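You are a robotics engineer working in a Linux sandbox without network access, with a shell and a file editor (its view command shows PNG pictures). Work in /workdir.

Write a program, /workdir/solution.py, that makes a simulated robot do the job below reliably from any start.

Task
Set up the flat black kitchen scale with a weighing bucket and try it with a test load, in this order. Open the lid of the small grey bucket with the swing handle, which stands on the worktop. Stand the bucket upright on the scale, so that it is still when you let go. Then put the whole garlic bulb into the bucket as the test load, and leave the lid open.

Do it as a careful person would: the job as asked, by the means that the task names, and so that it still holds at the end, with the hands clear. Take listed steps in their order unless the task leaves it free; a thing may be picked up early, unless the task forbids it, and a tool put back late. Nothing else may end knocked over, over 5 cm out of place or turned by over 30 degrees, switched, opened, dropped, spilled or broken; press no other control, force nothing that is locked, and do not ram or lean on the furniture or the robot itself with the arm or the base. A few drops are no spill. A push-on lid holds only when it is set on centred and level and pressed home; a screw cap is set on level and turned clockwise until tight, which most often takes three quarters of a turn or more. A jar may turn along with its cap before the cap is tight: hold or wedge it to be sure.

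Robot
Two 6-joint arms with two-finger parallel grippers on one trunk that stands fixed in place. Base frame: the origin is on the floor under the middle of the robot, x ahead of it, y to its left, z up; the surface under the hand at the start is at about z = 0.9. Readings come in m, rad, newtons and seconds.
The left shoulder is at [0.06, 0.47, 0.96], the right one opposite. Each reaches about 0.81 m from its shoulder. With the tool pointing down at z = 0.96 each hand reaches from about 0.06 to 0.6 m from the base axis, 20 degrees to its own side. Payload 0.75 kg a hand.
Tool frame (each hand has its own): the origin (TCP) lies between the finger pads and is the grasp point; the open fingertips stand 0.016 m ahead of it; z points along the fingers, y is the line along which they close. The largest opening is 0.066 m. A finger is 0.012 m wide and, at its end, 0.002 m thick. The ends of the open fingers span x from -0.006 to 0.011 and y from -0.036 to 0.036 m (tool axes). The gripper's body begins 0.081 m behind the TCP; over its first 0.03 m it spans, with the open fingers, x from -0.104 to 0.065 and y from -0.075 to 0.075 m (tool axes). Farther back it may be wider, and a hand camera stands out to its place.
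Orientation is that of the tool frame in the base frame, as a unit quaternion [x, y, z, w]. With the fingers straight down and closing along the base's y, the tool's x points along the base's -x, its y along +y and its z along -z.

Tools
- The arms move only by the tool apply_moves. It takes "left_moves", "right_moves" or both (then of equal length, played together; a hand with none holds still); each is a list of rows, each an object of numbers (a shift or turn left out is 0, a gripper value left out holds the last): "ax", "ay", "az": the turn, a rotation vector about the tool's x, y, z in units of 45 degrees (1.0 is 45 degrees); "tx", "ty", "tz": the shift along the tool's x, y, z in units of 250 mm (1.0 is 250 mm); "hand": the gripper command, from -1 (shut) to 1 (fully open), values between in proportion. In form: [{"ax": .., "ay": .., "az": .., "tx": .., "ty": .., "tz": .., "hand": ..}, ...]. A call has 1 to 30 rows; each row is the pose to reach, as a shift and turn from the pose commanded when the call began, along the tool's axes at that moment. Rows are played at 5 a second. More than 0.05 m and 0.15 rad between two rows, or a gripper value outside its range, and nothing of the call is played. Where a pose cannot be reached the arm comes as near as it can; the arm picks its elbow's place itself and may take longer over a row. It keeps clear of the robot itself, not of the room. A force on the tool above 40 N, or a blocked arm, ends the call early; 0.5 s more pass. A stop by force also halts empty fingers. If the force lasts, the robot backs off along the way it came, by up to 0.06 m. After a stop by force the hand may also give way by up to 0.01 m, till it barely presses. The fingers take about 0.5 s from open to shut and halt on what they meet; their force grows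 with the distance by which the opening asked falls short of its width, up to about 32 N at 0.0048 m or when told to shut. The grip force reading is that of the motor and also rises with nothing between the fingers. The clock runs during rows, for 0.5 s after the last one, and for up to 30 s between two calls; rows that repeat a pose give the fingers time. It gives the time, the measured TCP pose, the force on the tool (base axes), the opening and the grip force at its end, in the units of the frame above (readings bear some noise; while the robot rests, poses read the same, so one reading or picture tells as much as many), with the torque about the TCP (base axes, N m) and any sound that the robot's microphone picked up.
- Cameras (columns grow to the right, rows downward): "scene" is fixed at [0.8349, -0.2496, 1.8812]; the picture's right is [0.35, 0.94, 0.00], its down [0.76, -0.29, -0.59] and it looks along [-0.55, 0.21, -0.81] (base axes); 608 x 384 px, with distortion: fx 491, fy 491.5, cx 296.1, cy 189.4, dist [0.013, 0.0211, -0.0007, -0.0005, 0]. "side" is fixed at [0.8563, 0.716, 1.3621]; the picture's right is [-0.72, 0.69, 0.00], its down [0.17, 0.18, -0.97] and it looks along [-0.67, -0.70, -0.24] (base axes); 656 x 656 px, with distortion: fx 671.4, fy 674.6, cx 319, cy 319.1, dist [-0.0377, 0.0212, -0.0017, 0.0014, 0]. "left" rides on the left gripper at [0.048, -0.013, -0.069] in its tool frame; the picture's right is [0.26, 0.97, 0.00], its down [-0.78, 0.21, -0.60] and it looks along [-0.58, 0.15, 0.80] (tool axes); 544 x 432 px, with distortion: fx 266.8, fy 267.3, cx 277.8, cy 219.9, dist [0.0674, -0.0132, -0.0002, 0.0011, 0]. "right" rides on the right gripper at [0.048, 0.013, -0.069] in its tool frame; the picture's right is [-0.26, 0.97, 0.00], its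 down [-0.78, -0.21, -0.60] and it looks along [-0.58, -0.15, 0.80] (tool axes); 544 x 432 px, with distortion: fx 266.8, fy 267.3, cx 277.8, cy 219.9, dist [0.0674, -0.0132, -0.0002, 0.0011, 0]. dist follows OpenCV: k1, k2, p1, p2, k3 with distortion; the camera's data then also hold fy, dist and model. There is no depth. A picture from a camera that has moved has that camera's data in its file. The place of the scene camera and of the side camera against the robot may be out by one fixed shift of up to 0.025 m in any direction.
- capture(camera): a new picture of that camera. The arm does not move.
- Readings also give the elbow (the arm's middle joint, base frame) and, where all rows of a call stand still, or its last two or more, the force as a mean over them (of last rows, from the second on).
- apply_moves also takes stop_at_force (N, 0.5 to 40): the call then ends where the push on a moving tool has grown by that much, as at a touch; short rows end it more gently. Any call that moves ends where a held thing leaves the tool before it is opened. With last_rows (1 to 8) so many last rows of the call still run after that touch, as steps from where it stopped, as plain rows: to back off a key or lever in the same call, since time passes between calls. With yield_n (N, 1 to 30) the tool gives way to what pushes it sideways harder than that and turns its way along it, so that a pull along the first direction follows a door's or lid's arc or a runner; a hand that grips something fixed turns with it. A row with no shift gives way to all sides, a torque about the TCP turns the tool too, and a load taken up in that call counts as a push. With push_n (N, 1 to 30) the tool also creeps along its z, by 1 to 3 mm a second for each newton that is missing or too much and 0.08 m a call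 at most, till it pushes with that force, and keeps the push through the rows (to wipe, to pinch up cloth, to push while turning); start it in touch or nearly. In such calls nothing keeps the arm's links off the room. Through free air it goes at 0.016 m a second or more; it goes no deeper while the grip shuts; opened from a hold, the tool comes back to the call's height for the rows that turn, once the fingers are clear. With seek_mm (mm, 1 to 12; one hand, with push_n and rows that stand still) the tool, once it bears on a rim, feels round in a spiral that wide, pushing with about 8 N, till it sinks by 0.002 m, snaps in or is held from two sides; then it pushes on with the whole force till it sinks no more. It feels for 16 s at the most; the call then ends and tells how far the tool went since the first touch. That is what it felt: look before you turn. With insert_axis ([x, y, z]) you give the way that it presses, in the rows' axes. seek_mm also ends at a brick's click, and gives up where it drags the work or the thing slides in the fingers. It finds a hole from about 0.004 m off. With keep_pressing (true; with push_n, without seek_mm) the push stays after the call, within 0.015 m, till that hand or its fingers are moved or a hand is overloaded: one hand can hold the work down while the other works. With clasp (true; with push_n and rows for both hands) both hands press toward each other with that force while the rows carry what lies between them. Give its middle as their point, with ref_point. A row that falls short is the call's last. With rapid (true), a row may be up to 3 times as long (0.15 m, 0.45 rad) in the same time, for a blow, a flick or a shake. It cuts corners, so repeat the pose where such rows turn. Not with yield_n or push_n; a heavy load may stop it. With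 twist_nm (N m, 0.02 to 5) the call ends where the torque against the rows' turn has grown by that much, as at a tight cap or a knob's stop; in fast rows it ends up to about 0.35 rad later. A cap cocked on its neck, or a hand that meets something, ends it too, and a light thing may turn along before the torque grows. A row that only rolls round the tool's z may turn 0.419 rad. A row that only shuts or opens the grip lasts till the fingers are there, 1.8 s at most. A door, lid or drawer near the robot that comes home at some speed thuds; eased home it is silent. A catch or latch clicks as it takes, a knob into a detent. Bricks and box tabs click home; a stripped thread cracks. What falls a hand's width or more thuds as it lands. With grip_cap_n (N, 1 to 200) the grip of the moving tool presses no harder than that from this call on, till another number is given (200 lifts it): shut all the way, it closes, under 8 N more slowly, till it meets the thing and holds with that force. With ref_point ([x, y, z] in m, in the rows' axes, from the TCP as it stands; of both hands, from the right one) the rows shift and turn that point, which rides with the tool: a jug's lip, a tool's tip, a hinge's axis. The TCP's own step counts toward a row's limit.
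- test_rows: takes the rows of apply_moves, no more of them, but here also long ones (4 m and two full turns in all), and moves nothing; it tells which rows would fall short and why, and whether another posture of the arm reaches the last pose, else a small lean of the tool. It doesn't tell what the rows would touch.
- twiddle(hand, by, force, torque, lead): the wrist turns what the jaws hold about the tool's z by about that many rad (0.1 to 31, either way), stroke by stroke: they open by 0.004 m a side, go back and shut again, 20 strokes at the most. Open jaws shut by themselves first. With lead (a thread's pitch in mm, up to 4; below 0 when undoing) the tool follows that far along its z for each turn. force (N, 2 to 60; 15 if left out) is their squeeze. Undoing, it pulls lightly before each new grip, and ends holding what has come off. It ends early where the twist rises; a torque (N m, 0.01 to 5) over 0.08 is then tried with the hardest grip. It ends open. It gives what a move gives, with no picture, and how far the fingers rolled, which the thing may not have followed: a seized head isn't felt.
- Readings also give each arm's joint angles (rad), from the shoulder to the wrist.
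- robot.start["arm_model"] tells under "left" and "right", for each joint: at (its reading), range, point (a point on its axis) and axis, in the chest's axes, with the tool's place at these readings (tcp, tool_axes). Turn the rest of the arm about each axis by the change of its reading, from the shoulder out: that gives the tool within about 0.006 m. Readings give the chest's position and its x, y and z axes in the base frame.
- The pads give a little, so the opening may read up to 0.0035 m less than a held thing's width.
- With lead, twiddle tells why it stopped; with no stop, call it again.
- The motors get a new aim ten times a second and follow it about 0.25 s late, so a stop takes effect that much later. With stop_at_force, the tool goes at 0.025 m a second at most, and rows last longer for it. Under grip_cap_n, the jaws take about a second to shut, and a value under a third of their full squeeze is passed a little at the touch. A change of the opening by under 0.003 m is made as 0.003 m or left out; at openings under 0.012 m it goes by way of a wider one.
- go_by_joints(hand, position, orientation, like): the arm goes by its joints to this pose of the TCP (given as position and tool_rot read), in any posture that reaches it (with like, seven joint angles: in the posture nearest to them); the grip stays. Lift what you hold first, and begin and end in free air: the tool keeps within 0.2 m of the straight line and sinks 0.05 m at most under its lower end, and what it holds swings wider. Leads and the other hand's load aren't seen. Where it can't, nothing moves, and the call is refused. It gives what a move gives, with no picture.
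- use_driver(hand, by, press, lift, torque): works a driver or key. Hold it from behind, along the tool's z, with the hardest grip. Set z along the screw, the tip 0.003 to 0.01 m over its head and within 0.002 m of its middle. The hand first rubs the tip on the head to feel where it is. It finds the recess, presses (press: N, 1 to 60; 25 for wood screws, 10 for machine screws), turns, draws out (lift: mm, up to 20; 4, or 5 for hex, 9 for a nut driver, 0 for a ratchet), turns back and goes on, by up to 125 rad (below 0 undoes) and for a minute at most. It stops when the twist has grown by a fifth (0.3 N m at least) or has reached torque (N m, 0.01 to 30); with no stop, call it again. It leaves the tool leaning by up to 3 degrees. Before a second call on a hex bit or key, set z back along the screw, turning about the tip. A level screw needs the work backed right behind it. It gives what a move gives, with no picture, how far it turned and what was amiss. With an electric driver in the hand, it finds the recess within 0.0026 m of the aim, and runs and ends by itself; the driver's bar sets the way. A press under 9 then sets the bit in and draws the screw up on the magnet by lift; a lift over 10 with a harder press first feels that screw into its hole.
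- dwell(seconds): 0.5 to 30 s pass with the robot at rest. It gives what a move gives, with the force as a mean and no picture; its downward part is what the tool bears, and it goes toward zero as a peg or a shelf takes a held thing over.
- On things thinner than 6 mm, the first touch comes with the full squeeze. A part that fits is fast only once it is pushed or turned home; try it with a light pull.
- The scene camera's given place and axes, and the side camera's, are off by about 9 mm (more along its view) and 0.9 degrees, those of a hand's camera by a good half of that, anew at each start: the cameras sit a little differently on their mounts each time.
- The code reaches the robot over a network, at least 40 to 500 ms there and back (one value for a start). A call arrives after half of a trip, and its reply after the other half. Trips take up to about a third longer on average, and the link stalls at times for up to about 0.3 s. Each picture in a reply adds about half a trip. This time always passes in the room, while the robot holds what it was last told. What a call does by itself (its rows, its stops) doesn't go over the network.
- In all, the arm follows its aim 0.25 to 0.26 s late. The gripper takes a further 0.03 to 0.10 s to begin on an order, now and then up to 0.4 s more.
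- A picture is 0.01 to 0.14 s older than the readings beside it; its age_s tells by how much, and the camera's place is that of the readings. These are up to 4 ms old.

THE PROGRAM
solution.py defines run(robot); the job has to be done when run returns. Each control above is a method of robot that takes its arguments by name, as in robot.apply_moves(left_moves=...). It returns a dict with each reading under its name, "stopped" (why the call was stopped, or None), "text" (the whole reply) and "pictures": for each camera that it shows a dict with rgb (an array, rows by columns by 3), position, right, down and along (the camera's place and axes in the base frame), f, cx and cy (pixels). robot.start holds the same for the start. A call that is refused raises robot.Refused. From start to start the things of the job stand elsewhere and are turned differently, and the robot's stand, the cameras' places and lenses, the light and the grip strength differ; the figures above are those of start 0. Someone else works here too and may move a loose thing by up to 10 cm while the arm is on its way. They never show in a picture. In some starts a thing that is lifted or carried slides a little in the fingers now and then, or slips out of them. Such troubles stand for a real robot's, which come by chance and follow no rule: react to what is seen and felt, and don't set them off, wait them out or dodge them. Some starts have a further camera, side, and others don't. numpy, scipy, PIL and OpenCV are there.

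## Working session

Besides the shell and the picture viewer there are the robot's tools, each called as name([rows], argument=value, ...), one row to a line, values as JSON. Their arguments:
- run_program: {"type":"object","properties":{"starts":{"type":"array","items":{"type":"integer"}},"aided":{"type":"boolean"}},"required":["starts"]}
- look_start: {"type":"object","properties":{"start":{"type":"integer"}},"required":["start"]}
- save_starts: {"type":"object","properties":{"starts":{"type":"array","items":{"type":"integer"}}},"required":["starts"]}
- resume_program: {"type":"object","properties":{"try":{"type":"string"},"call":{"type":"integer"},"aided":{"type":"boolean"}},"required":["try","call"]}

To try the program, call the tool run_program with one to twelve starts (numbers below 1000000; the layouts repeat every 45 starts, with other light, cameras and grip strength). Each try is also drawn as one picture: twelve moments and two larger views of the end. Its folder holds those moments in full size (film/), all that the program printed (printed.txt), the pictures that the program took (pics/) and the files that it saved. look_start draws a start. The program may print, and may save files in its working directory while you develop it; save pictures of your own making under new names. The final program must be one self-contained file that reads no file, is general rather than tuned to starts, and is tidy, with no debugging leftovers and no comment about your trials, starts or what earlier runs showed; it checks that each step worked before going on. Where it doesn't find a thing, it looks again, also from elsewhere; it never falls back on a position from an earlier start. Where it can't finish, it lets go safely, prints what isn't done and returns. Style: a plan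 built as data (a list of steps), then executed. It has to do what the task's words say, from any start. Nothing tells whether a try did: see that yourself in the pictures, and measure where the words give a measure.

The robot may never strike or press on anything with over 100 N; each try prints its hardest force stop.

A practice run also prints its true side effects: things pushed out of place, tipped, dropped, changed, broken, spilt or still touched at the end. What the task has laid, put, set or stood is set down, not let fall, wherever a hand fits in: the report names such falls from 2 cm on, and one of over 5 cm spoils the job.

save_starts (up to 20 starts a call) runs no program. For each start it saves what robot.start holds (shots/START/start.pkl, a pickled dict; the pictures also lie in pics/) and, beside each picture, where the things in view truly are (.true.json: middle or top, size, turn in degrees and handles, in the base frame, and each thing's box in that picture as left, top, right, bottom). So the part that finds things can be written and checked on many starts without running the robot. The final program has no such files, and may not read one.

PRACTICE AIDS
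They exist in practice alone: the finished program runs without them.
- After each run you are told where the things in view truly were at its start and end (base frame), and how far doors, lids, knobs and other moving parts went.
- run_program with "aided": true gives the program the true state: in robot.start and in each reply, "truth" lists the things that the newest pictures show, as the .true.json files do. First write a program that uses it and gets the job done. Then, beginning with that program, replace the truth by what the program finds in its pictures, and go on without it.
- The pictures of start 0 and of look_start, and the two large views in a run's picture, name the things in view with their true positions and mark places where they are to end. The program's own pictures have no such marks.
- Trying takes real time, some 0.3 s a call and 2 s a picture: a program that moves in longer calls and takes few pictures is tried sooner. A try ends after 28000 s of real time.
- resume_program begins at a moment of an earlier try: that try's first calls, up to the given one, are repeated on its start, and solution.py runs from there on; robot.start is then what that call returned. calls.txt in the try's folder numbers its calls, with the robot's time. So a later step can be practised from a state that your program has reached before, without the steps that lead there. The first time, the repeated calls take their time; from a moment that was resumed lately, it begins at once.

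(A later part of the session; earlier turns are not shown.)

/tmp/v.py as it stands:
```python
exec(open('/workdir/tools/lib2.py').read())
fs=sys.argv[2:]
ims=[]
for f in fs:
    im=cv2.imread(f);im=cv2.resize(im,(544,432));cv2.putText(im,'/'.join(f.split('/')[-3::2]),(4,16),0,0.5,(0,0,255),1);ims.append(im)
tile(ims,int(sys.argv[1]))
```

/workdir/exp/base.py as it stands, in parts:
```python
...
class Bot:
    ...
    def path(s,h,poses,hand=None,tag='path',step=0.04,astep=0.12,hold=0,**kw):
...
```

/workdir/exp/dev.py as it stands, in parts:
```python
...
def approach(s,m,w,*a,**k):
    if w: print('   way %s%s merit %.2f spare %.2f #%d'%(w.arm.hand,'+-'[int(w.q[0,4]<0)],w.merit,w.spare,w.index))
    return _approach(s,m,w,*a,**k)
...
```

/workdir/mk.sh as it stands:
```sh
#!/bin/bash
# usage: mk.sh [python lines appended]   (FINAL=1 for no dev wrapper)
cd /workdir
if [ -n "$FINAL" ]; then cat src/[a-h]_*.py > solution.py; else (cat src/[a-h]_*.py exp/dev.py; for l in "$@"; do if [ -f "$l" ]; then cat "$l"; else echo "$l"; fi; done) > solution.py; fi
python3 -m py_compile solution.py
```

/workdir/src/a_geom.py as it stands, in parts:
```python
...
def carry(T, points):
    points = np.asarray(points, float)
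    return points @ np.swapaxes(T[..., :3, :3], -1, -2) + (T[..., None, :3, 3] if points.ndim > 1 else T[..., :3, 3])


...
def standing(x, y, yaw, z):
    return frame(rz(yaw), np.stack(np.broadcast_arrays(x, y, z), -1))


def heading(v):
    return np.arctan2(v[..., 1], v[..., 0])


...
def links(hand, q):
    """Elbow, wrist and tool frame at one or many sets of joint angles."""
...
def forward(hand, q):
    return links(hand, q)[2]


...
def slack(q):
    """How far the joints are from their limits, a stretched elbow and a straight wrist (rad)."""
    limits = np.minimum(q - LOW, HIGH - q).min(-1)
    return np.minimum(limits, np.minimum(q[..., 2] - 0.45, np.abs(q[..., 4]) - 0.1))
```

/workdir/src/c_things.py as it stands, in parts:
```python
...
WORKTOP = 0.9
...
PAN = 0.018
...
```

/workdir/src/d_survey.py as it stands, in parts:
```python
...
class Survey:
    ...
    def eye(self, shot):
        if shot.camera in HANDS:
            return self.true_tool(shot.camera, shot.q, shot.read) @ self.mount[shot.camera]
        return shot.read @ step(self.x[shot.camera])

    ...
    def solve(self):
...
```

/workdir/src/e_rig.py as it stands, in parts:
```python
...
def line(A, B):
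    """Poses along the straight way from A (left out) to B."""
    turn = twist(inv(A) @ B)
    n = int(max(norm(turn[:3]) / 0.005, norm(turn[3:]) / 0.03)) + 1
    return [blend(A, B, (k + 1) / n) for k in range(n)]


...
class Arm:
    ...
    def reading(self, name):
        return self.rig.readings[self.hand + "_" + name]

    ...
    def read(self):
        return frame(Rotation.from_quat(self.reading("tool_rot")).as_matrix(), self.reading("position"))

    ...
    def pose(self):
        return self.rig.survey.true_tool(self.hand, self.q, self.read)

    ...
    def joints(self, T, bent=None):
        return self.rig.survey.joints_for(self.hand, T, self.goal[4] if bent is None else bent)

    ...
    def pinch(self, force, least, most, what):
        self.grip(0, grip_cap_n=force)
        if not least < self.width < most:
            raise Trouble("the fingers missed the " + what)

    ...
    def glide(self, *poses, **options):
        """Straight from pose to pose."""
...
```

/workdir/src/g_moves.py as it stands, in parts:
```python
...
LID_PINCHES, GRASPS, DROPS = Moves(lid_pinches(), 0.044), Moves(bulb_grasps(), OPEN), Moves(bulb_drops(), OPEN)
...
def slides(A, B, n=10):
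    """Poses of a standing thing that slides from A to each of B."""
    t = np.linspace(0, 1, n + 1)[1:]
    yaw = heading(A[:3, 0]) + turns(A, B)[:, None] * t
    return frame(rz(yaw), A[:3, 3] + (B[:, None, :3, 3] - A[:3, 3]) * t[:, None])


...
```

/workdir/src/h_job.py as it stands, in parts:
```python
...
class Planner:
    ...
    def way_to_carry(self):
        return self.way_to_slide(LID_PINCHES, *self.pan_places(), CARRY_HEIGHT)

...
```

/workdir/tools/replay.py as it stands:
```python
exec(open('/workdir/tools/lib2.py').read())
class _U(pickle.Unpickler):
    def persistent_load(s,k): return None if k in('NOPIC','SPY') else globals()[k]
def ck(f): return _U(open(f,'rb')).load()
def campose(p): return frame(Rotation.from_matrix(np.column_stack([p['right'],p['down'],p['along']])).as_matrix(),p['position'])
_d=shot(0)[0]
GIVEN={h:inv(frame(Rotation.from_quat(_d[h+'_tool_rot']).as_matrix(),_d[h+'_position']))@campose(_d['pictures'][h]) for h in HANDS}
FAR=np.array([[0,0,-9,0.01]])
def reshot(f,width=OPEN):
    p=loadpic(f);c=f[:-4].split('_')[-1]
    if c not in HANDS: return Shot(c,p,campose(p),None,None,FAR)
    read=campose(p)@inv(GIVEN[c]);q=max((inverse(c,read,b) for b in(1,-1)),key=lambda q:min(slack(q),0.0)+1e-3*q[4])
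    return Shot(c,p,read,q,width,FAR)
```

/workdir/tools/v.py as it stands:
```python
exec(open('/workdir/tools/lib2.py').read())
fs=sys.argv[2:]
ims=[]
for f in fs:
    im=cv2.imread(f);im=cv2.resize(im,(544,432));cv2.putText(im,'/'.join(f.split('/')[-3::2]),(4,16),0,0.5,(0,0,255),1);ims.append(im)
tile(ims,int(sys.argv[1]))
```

resume_program(try="runs/021_start21", call=93, aided=true)

```text
start 21: the program ran to its end; ended at 396 s after 87 calls; force stops 34, the hardest at 52 N; side effects: caddy lid is still touched; picture: runs/023_start21/film.png
truly, at the start (base frame, m): food waste caddy lid middle [0.513, -0.205, 1.065], turned to -0.0 degrees (shut 0.0, open 108.0); food waste caddy middle [0.513, -0.204, 0.979], turned 7.0 degrees; kitchen scale pan top [0.562, 0.005, 0.918], turned -90.0 degrees; garlic bulb middle [0.393, 0.249, 0.926], turned -6.0 degrees; dish brush middle [0.428, -0.65, 0.92], turned -90.0 degrees; baby corn middle [0.591, -0.411, 0.911], turned -85.0 degrees; green bean middle [0.606, -0.532, 0.929], turned 22.0 degrees; green bean middle [0.586, -0.557, 0.908], turned 88.0 degrees; baby corn middle [0.62, -0.428, 0.925], turned 19.0 degrees; baby corn middle [0.604, -0.408, 0.917], turned -84.0 degrees; green bean middle [0.597, -0.563, 0.908], turned -92.0 degrees; baby corn middle [0.628, -0.444, 0.922], turned 12.0 degrees; green bean middle [0.611, -0.573, 0.924], turned -152.0 degrees; green bean middle [0.629, -0.549, 0.933], turned 24.0 degrees; baby corn middle [0.617, -0.394, 0.91], turned -62.0 degrees; green bean middle [0.61, -0.554, 0.908], turned 97.0 degrees
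truly, at the end (base frame, m): food waste caddy lid middle [0.535, -0.096, 1.13], turned to 108.0 degrees (shut 0.0, open 108.0); food waste caddy middle [0.496, -0.185, 0.983], turned -29.0 degrees; kitchen scale pan top [0.562, 0.005, 0.918], turned -90.0 degrees; garlic bulb middle [0.393, 0.249, 0.926], turned -6.0 degrees; food waste caddy handle middle [0.458, -0.25, 1.028], turned to 94.0 degrees (shut -94.0, open 94.0); kitchen scale tare button middle [0.458, -0.05, 0.919], slid to -0.0 (shut 0.0, open 0.002); kitchen scale middle [0.544, 0.005, 0.909], turned -90.0 degrees; dish brush middle [0.428, -0.65, 0.92], turned -90.0 degrees; baby corn middle [0.591, -0.411, 0.911], turned -85.0 degrees; green bean middle [0.606, -0.532, 0.929], turned 22.0 degrees; green bean middle [0.586, -0.557, 0.908], turned 88.0 degrees; baby corn middle [0.62, -0.428, 0.925], turned 19.0 degrees; baby corn middle [0.604, -0.408, 0.917], turned -84.0 degrees; kettle switch middle [0.843, -0.118, 0.938], turned to 0.0 degrees (shut 0.0, open 14.0); green bean middle [0.597, -0.563, 0.908], turned -92.0 degrees; baby corn middle [0.628, -0.444, 0.922], turned 12.0 degrees
truly, parts that move: food waste caddy lid turns from 0 (shut) to 108 (open) degrees: -0 at the start, -0 to 108 on the way, 108 at the end; food waste caddy handle turns from -94 (shut) to 94 (open) degrees: -94 at the start, -94 to 94 on the way, 94 at the end; kitchen scale tare button slides from 0 (shut) to 2 (open) mm: -0 at the start, -0 to -0 on the way, -0 at the end; top kitchen unit drawer slides from 0 (shut) to 643 (open) mm: 0 at the start, 0 to 0 on the way, 0 at the end; kettle switch turns from 0 (shut) to 14 (open) degrees: 0 at the start, 0 to 0 on the way, 0 at the end; kettle lid turns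 from 0 (shut) to 82 (open) degrees: -0 at the start, -0 to -0 on the way, -0 at the end
END calls 180 pics 1 clock 396 cpu 2
```

```bash
cd /workdir && grep -v "^   way\|watch" runs/023_start21/log.txt | sed -E 's/\(left hand\).*//; s/ +/ /g; s/0\././g' | tr '\n' '|' | sed 's/| ok/\n ok/g' | cut -c1-420
```

```text
 ok .004 [ .001 -.004 -.009] F 24 [.75 .52]| #104 STOP row 8 | stop .002 sag after [-. . .001]| #106 STOP row 11 | stop .002 sag after [ . -. .]| #108 STOP row 12 | stop .002 sag after [-. -. .]| #110 STOP row 11 | stop .002 sag after [-. -. .]
 ok .002 [-.001 .001 .005] F 32 [.73 .52]| #113 STOP row 8 | stop .002 sag after [-. . .]| #115 STOP row 9 | stop .002 sag after [ . -. .]| #117 STOP row 9 | stop .002 sag after [. . .]| #119 STOP row 12 | stop .002 sag after [ . -. .]
 ok .002 [-. .001 .003] F 29 [.73 .53]| #122 STOP row 7 | stop .005 sag after [ . -. -.]| #124 STOP row 10 | stop .005 sag after [. . .]| #126 STOP row 10 | stop .005 sag after [-. -. .]| #128 STOP row 11 | stop .005 sag after [-. -. .]
 ok .005 [-.001 .001 .004] F 7 [.73 .53]| #131 STOP row 8 | stop .005 sag after [-. . .002]| #133 STOP row 8 | stop .005 sag after [ . -. -.002]| #135 STOP row 10 | stop .005 sag after [ . -. .]| #137 STOP row 12 | stop .005 sag after [ . -. .]
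 ok .005 [-. .001 .005] F 13 [.74 .52]| #140 STOP row 5 | stop .012 sag after [-. .001 .004]| #142 STOP row 6 | stop .012 sag after [ . -. .]| #144 STOP row 7 | stop .012 sag after [ . -. .]| #146 STOP row 7 | stop .012 sag after [ . -.001 -. ]
 ok .012 [-.001 .001 .002] F 28 [.73 .54]| #149 STOP row 5 | stop .012 sag after [-.001 -.001 -.001]| #151 STOP row 6 | stop .012 sag after [-. -. .]| #153 STOP row 7 | stop .012 sag after [ . -. .]| #155 STOP row 6 | stop .012 sag after [ . -. -.]
 ok .012 [ .001 -. .004] F 31 [.75 .5 ]| #158 STOP row 4 | stop .02 sag after [ . -.001 -.002]| #160 STOP row 4 | stop .02 sag after [-. -.001 -.001]| #162 STOP row 5 | stop .02 sag after [ .001 -. -.001]| #164 STOP row 4 | stop .02 sag after [-. -.001 . ]
 ok .02 [-. -. .005] F 20 [.75 .49]| #167 STOP row 3 | stop .02 sag after [-.001 -.002 -.002]| #169 STOP row 4 | stop .02 sag after [ . -.001 -.001]| #171 STOP row 5 | stop .02 sag after [ . -.001 -. ]| #173 STOP row 5 | stop .02 sag after [ . -. .]
 ok .02 [-.002 . .005] F 33 [.73 .52]| #176 STOP row 7 | stop .004 sag after [. . .]| #178 STOP row 8 | stop .004 sag after [ . . -.]
 ok .004 [.001 .001 .006] F 32 [.66 .82]|
```

```bash
cd /workdir && ls runs/021_start16/ck* | tr '\n' ' '; grep -A1 "^stand the" runs/021_start16/log.txt; cat > exp/fric3.py <<'E'
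def HOOK(job):
    way,place=job.planner.way_to_carry();arm,path=job.approach(LID_PINCHES,way)
    arm.glide(path[2],pace=0.012);arm.pinch(200,0.006,0.02,'lid');hold=LID_PINCHES.paths[way.index,2]
    W=arm.pose@inv(hold);z=WORKTOP+PAN+0.045;D=[];rng=np.random.default_rng(0)
    W=standing(*W[:2,3],heading(W[:3,0]),z)
    def go(T):
        b=arm.q;stop=0
        try: arm.glide(T@hold,pace=0.012,rest=1)
        except Trouble: stop=1;arm.aim=arm.read
        D.append((arm.hand,b,arm.q,np.r_[arm.reading('wrist_force'),arm.reading('ft_torque')],stop));return not stop
    go(W)
    for T in slides(W,standing(*place[:2,3],heading(place[:3,0]),z)[None])[0][1::2]: go(T);W=T
    n=0
    while n<75 and arm.width>0.006:
        T=standing(*(W[:2,3]+rng.normal(size=2)*0.04),heading(W[:3,0])+rng.normal()*0.2,z+rng.uniform(0,0.05))
        q=arm.joints(np.array(line(W@hold,T@hold)))
        if not(0.38<T[0,3]<0.62 and -0.15<T[1,3]<0.25) or slack(q).min()<0.12 or (q[-1,2]>arm.goal[2] and q[-1,2]>1.2 and rng.random()<0.6): continue
        n+=1
        if go(T): W=T
        else: W=arm.pose@inv(hold);W=standing(*W[:2,3],heading(W[:3,0]),max(z,W[2,3]))
    pickle.dump(D,open('fric.pkl','wb'))
E
./mk.sh "RESUME='/workdir/runs/021_start21/ck209.pkl'" exp/fric3.py
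```

```text
runs/021_start16/ck002.pkl runs/021_start16/ck034.pkl runs/021_start16/ck048.pkl runs/021_start16/ck060.pkl runs/021_start16/ck077.pkl runs/021_start16/ck091.pkl runs/021_start16/ck119.pkl runs/021_start16/ck122.pkl runs/021_start16/ck128.pkl runs/021_start16/ck134.pkl runs/021_start16/ck140.pkl runs/021_start16/ck148.pkl runs/021_start16/ck154.pkl stand the bucket on the scale
   #91 clock 213
```

resume_program(try="runs/021_start21", call=209, aided=true)

```text
start 21: the program ran to its end; ended at 451 s after 1 calls; force stops 4, the hardest at 40 N; side effects: none; picture: runs/024_start21/film.png
truly, at the start (base frame, m): food waste caddy lid middle [0.513, -0.205, 1.065], turned to -0.0 degrees (shut 0.0, open 108.0); food waste caddy middle [0.513, -0.204, 0.979], turned 7.0 degrees; kitchen scale pan top [0.562, 0.005, 0.918], turned -90.0 degrees; garlic bulb middle [0.393, 0.249, 0.926], turned -6.0 degrees; dish brush middle [0.428, -0.65, 0.92], turned -90.0 degrees; baby corn middle [0.591, -0.411, 0.911], turned -85.0 degrees; green bean middle [0.606, -0.532, 0.929], turned 22.0 degrees; green bean middle [0.586, -0.557, 0.908], turned 88.0 degrees; baby corn middle [0.62, -0.428, 0.925], turned 19.0 degrees; baby corn middle [0.604, -0.408, 0.917], turned -84.0 degrees; green bean middle [0.597, -0.563, 0.908], turned -92.0 degrees; baby corn middle [0.628, -0.444, 0.922], turned 12.0 degrees; green bean middle [0.611, -0.573, 0.924], turned -152.0 degrees; green bean middle [0.629, -0.549, 0.933], turned 24.0 degrees; baby corn middle [0.617, -0.394, 0.91], turned -62.0 degrees; green bean middle [0.61, -0.554, 0.908], turned 97.0 degrees
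truly, at the end (base frame, m): food waste caddy lid middle [0.579, -0.153, 1.069], turned to 2.5 degrees (shut 0.0, open 108.0); food waste caddy middle [0.58, -0.152, 0.979], turned -66.0 degrees; kitchen scale pan top [0.562, 0.005, 0.918], turned -90.0 degrees; garlic bulb middle [0.393, 0.249, 0.926], turned -6.0 degrees; dish brush middle [0.428, -0.65, 0.92], turned -90.0 degrees; food waste caddy handle middle [0.512, -0.184, 1.025], turned to 94.0 degrees (shut -94.0, open 94.0); green bean middle [0.606, -0.532, 0.929], turned 22.0 degrees; baby corn middle [0.591, -0.411, 0.911], turned -85.0 degrees; green bean middle [0.586, -0.557, 0.908], turned 88.0 degrees; baby corn middle [0.62, -0.428, 0.925], turned 19.0 degrees; baby corn middle [0.604, -0.408, 0.917], turned -84.0 degrees; green bean middle [0.597, -0.563, 0.908], turned -92.0 degrees; baby corn middle [0.628, -0.444, 0.922], turned 12.0 degrees; green bean middle [0.611, -0.573, 0.924], turned -152.0 degrees; green bean middle [0.629, -0.549, 0.933], turned 24.0 degrees; baby corn middle [0.617, -0.394, 0.91], turned -62.0 degrees
truly, parts that move: food waste caddy lid turns from 0 (shut) to 108 (open) degrees: -0 at the start, -0 to 108 on the way, 2.5 at the end; food waste caddy handle turns from -94 (shut) to 94 (open) degrees: 94 at the start, 94 to 94 on the way, 94 at the end; kitchen scale tare button slides from 0 (shut) to 2 (open) mm: -0 at the start, -0 to -0 on the way, -0 at the end; kettle switch turns from 0 (shut) to 14 (open) degrees: 0 at the start, 0 to 0 on the way, 0 at the end; kettle lid turns from 0 (shut) to 82 (open) degrees: -0 at the start, -0 to -0 on the way, -0 at the end
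Traceback (most recent call last):
  File "solution.py", line 1759, in run
    try: HOOK(Job(SPY)) if HOOK else _run(SPY)
         ~~~~^^^^^^^^^^
  File "solution.py", line 1766, in HOOK
    way,place=job.planner.way_to_carry();arm,path=job.approach(LID_PINCHES,way)
                                                  ~~~~~~~~~~~~^^^^^^^^^^^^^^^^^
  File "solution.py", line 1751, in approach
    return _approach(s,m,w,*a,**k)
  File "solution.py", line 1460, in approach
    arm.swing(way.q[0], self.scene.obstacles(arm), grip=OPEN)
    ~~~~~~~~~^^^^^^^^^^^^^^^^^^^^^^^^^^^^^^^^^^^^^^^^^^^^^^^^
  File "solution.py", line 834, in swing
    raise Trouble("the " + self.hand + " arm took another posture")
<run_path>.Trouble: the left arm took another posture

END calls 210 pics 0 clock 451 cpu 1
```

```bash
cd /workdir && ./mk.sh "RESUME='/workdir/runs/021_start16/ck091.pkl'" exp/fric3.py
```

```text
(no output)
```

resume_program(try="runs/021_start16", call=91, aided=true)

```text
start 16: the program ran to its end; ended at 445 s after 91 calls; force stops 3, the hardest at 40 N; side effects: caddy lid is still touched; picture: runs/025_start16/film.png
truly, at the start (base frame, m): food waste caddy lid middle [0.612, -0.103, 1.065], turned to -0.0 degrees (shut 0.0, open 108.0); food waste caddy middle [0.611, -0.102, 0.979], turned 51.0 degrees; kitchen scale pan top [0.562, 0.105, 0.918], turned -90.0 degrees; garlic bulb middle [0.433, 0.311, 0.926], turned -131.0 degrees; dish brush middle [0.428, -0.55, 0.92], turned -90.0 degrees; green bean middle [0.586, -0.457, 0.908], turned 88.0 degrees; green bean middle [0.606, -0.432, 0.929], turned 22.0 degrees; green bean middle [0.597, -0.463, 0.908], turned -92.0 degrees; green bean middle [0.611, -0.473, 0.924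], turned -152.0 degrees; green bean middle [0.629, -0.449, 0.933], turned 24.0 degrees; green bean middle [0.623, -0.493, 0.921], turned 16.0 degrees; green bean middle [0.623, -0.501, 0.92], turned 18.0 degrees; green bean middle [0.61, -0.454, 0.908], turned 97.0 degrees; green bean middle [0.615, -0.457, 0.915], turned 126.0 degrees; green bean middle [0.63, -0.482, 0.93], turned -139.0 degrees; green bean middle [0.631, -0.483, 0.922], turned 12.0 degrees
truly, at the end (base frame, m): food waste caddy lid middle [0.53, 0.189, 1.167], turned to 108.0 degrees (shut 0.0, open 108.0); food waste caddy middle [0.558, 0.126, 1.005], turned 23.0 degrees; kitchen scale pan top [0.562, 0.105, 0.918], turned -90.0 degrees; garlic bulb middle [0.433, 0.311, 0.926], turned -131.0 degrees; food waste caddy handle middle [0.591, 0.051, 1.036], turned to 94.0 degrees (shut -94.0, open 94.0); dish brush middle [0.428, -0.55, 0.92], turned -90.0 degrees; carrot end middle [0.571, 0.124, 0.933], turned 71.0 degrees; kitchen scale middle [0.544, 0.105, 0.909], turned -90.0 degrees; kitchen scale tare button middle [0.458, 0.05, 0.919], slid to -0.0 (shut 0.0, open 0.002); green bean middle [0.586, -0.457, 0.908], turned 88.0 degrees; green bean middle [0.606, -0.432, 0.929], turned 22.0 degrees; green bean middle [0.597, -0.463, 0.908], turned -92.0 degrees; green bean middle [0.611, -0.473, 0.924], turned -152.0 degrees; green bean middle [0.629, -0.449, 0.933], turned 24.0 degrees; green bean middle [0.623, -0.493, 0.921], turned 16.0 degrees; green bean middle [0.623, -0.501, 0.92], turned 18.0 degrees
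truly, parts that move: food waste caddy lid turns from 0 (shut) to 108 (open) degrees: -0 at the start, -0 to 108 on the way, 108 at the end; food waste caddy handle turns from -94 (shut) to 94 (open) degrees: -94 at the start, -94 to 94 on the way, 94 at the end; kitchen scale tare button slides from 0 (shut) to 2 (open) mm: -0 at the start, -0 to -0 on the way, -0 at the end; kettle switch turns from 0 (shut) to 14 (open) degrees: 0 at the start, 0 to 0 on the way, 0 at the end; kettle lid turns from 0 (shut) to 82 (open) degrees: -0 at the start, -0 to -0 on the way, -0 at the end
END calls 182 pics 1 clock 445 cpu 3
```

```bash
cd /workdir && cat > /tmp/f.py <<'E'
exec(open('/workdir/tools/replay.py').read())
from scipy.optimize import least_squares
def jac(hand,q):
    T=forward(hand,q);J=[]
    for e in np.eye(6):
        U=forward(hand,q+1e-6*e);J.append(np.r_[U[:3,3]-T[:3,3],Rotation.from_matrix(U[:3,:3]@T[:3,:3].T).as_rotvec()]/1e-6)
    return np.array(J).T
def grav(hand,q,load):
    def U(q):
        e,w,T=links(hand,q);return 8.8*e[2]+9.3*w[2]+8.8*carry(T,[0,0,-0.125])[2]+load*T[2,3]
    return np.array([(U(q+1e-6*e)-U(q))/1e-6 for e in np.eye(6)])
L=pickle.load(open('/workdir/runs/025_start16/fric.pkl','rb'))
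U=[('left',b,q,np.r_[F,M],0) for tag,b,q,F,M in pickle.load(open('/workdir/runs/022_start16/fric.pkl','rb'))]
D=[(jac(h,q),np.clip((q-b)/0.01,-1,1),w,grav(h,q,ld),ld,q,q-b) for X,ld in((L,4.3),(U,0)) for h,b,q,w,st in X if not st and np.abs(q-b)[1:3].min()>0.015]
def model(x,J,sg,g,ld):
    tau=-(x[:6]+x[6]*np.abs(g))*sg+x[7]*g
    return np.linalg.solve(J@J.T+np.diag([x[8]**2]*3+[x[9]**2]*3),J@tau)-[0,0,ld*x[10],0,0,0]
def res(x): return np.concatenate([(model(x,J,sg,g,ld)-w)*[1,1,1,5,5,5] for J,sg,w,g,ld,*_ in D])
if __name__=='__main__':
    r=least_squares(res,[1,2,1,.3,.3,.1,.2,0,.1,1,1],loss='soft_l1',f_scale=2);print(len(D),np.round(r.x,3),'rms %.1f'%np.sqrt(np.mean(r.fun**2)))
    for J,sg,w,g,ld,q,dq in sorted([d for d in D if d[4]],key=lambda d:d[5][2])[::2]: print('q2 %.2f q3 %.2f q5 %.2f'%tuple(q[[1,2,4]]),'g %.1f'%g[1],np.sign(dq).astype(int),'F %.0f model %.0f'%(norm(w[:3]),norm(model(r.x,J,sg,g,ld)[:3])))
    for h,b,q,w,st in L:
        if st: print('STOP',np.round(q,2),np.round(q-b,2))
E
python3 /tmp/f.py
```

```text
102 [    3.078   -14.938    -3.371     0.941    -4.86  -8311.657     2.373    -0.105     0.275   410.963     1.062] rms 4.4
q2 0.55 q3 0.54 q5 1.42 g -13.1 [-1  1 -1  1  1 -1] F 40 model 22
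q2 0.46 q3 0.62 q5 1.96 g -11.5 [-1  1 -1 -1 -1 -1] F 36 model 8
q2 0.41 q3 0.70 q5 1.75 g -11.5 [ 1  1 -1 -1  1  1] F 36 model 21
q2 0.30 q3 0.73 q5 1.69 g -10.5 [ 1  1 -1 -1  1 -1] F 36 model 21
q2 0.30 q3 0.77 q5 1.43 g -11.1 [-1 -1  1  1 -1 -1] F 30 model 21
q2 0.33 q3 0.84 q5 1.78 g -11.0 [-1 -1  1  1 -1  1] F 33 model 22
q2 0.30 q3 0.89 q5 1.34 g -11.4 [ 1  1 -1 -1  1  1] F 32 model 26
q2 0.28 q3 0.93 q5 1.11 g -11.6 [ 1 -1  1 -1 -1  1] F 10 model 26
q2 0.28 q3 0.94 q5 1.79 g -10.6 [ 1 -1  1 -1  1  1] F 20 model 13
q2 0.18 q3 0.97 q5 1.47 g -10.1 [ 1  1 -1 -1  1  1] F 32 model 25
q2 0.22 q3 0.99 q5 1.88 g -10.0 [ 1  1 -1 -1  1 -1] F 13 model 24
q2 0.15 q3 1.00 q5 1.32 g -10.1 [ 1  1 -1 -1  1  1] F 28 model 25
q2 0.17 q3 1.03 q5 1.50 g -10.0 [-1 -1  1  1 -1  1] F 29 model 21
q2 0.16 q3 1.03 q5 1.04 g -10.6 [-1  1 -1  1 -1 -1] F 28 model 22
q2 0.19 q3 1.05 q5 0.84 g -11.3 [ 1  1 -1 -1 -1  1] F 29 model 25
q2 0.15 q3 1.06 q5 1.01 g -10.7 [-1  1 -1  1 -1 -1] F 24 model 22
q2 0.21 q3 1.07 q5 1.05 g -11.2 [-1 -1  1  1 -1 -1] F 28 model 27
q2 0.09 q3 1.11 q5 0.89 g -10.3 [-1 -1  1  1 -1 -1] F 10 model 25
q2 0.15 q3 1.14 q5 0.97 g -10.8 [ 1  1 -1 -1  1  1] F 29 model 29
q2 0.16 q3 1.14 q5 0.94 g -10.9 [-1 -1  1  1 -1 -1] F 28 model 27
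q2 0.08 q3 1.17 q5 0.87 g -10.2 [-1 -1  1  1 -1 -1] F 24 model 25
q2 -0.01 q3 1.18 q5 1.89 g -7.7 [ 1 -1 -1 -1  1  1] F 14 model 27
q2 -0.02 q3 1.21 q5 1.24 g -8.7 [ 1  1 -1 -1  1  1] F 27 model 26
q2 -0.04 q3 1.23 q5 1.08 g -8.8 [-1  1 -1  1  1 -1] F 26 model 25
q2 0.02 q3 1.28 q5 1.23 g -9.3 [-1 -1  1  1 -1  1] F 24 model 23
q2 -0.07 q3 1.30 q5 1.33 g -8.2 [ 1  1 -1 -1  1  1] F 26 model 27
q2 -0.14 q3 1.37 q5 1.22 g -7.6 [-1 -1 -1  1 -1 -1] F 11 model 20
q2 -0.05 q3 1.37 q5 1.60 g -8.1 [ 1 -1  1 -1 -1  1] F 16 model 18
q2 -0.11 q3 1.43 q5 0.89 g -8.5 [-1  1 -1  1 -1 -1] F 23 model 23
q2 -0.19 q3 1.45 q5 1.11 g -7.4 [-1  1 -1  1 -1 -1] F 22 model 20
q2 -0.24 q3 1.56 q5 0.90 g -7.3 [-1 -1  1  1 -1 -1] F 20 model 20
q2 -0.32 q3 1.58 q5 1.15 g -6.1 [-1 -1  1  1 -1 -1] F 18 model 18
STOP [ 1.11  0.52  0.63 -0.88  1.38 -1.92] [-0.02 -0.03  0.09  0.02 -0.04  0.  ]
STOP [ 0.91  0.48  0.62 -0.55  1.08 -2.27] [ 0.24  0.3  -0.42 -0.23  0.2   0.2 ]
STOP [ 0.92  0.47  0.65 -0.56  1.09 -2.27] [ 0.   -0.01  0.04 -0.01  0.01 -0.  ]
```

```bash
cd /workdir && F=""; for d in 021_start0 021_start9 021_start30 021_start21; do F="$F $(ls runs/$d/pics/*.png | tail -3 | head -1)"; done; F="$F $(ls runs/019_start6/pics/*.png | tail -3 | head -1) runs/021_start2/pics/149_right.png"; python3 tools/v.py 3 $F
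```

```text
(no output)
```

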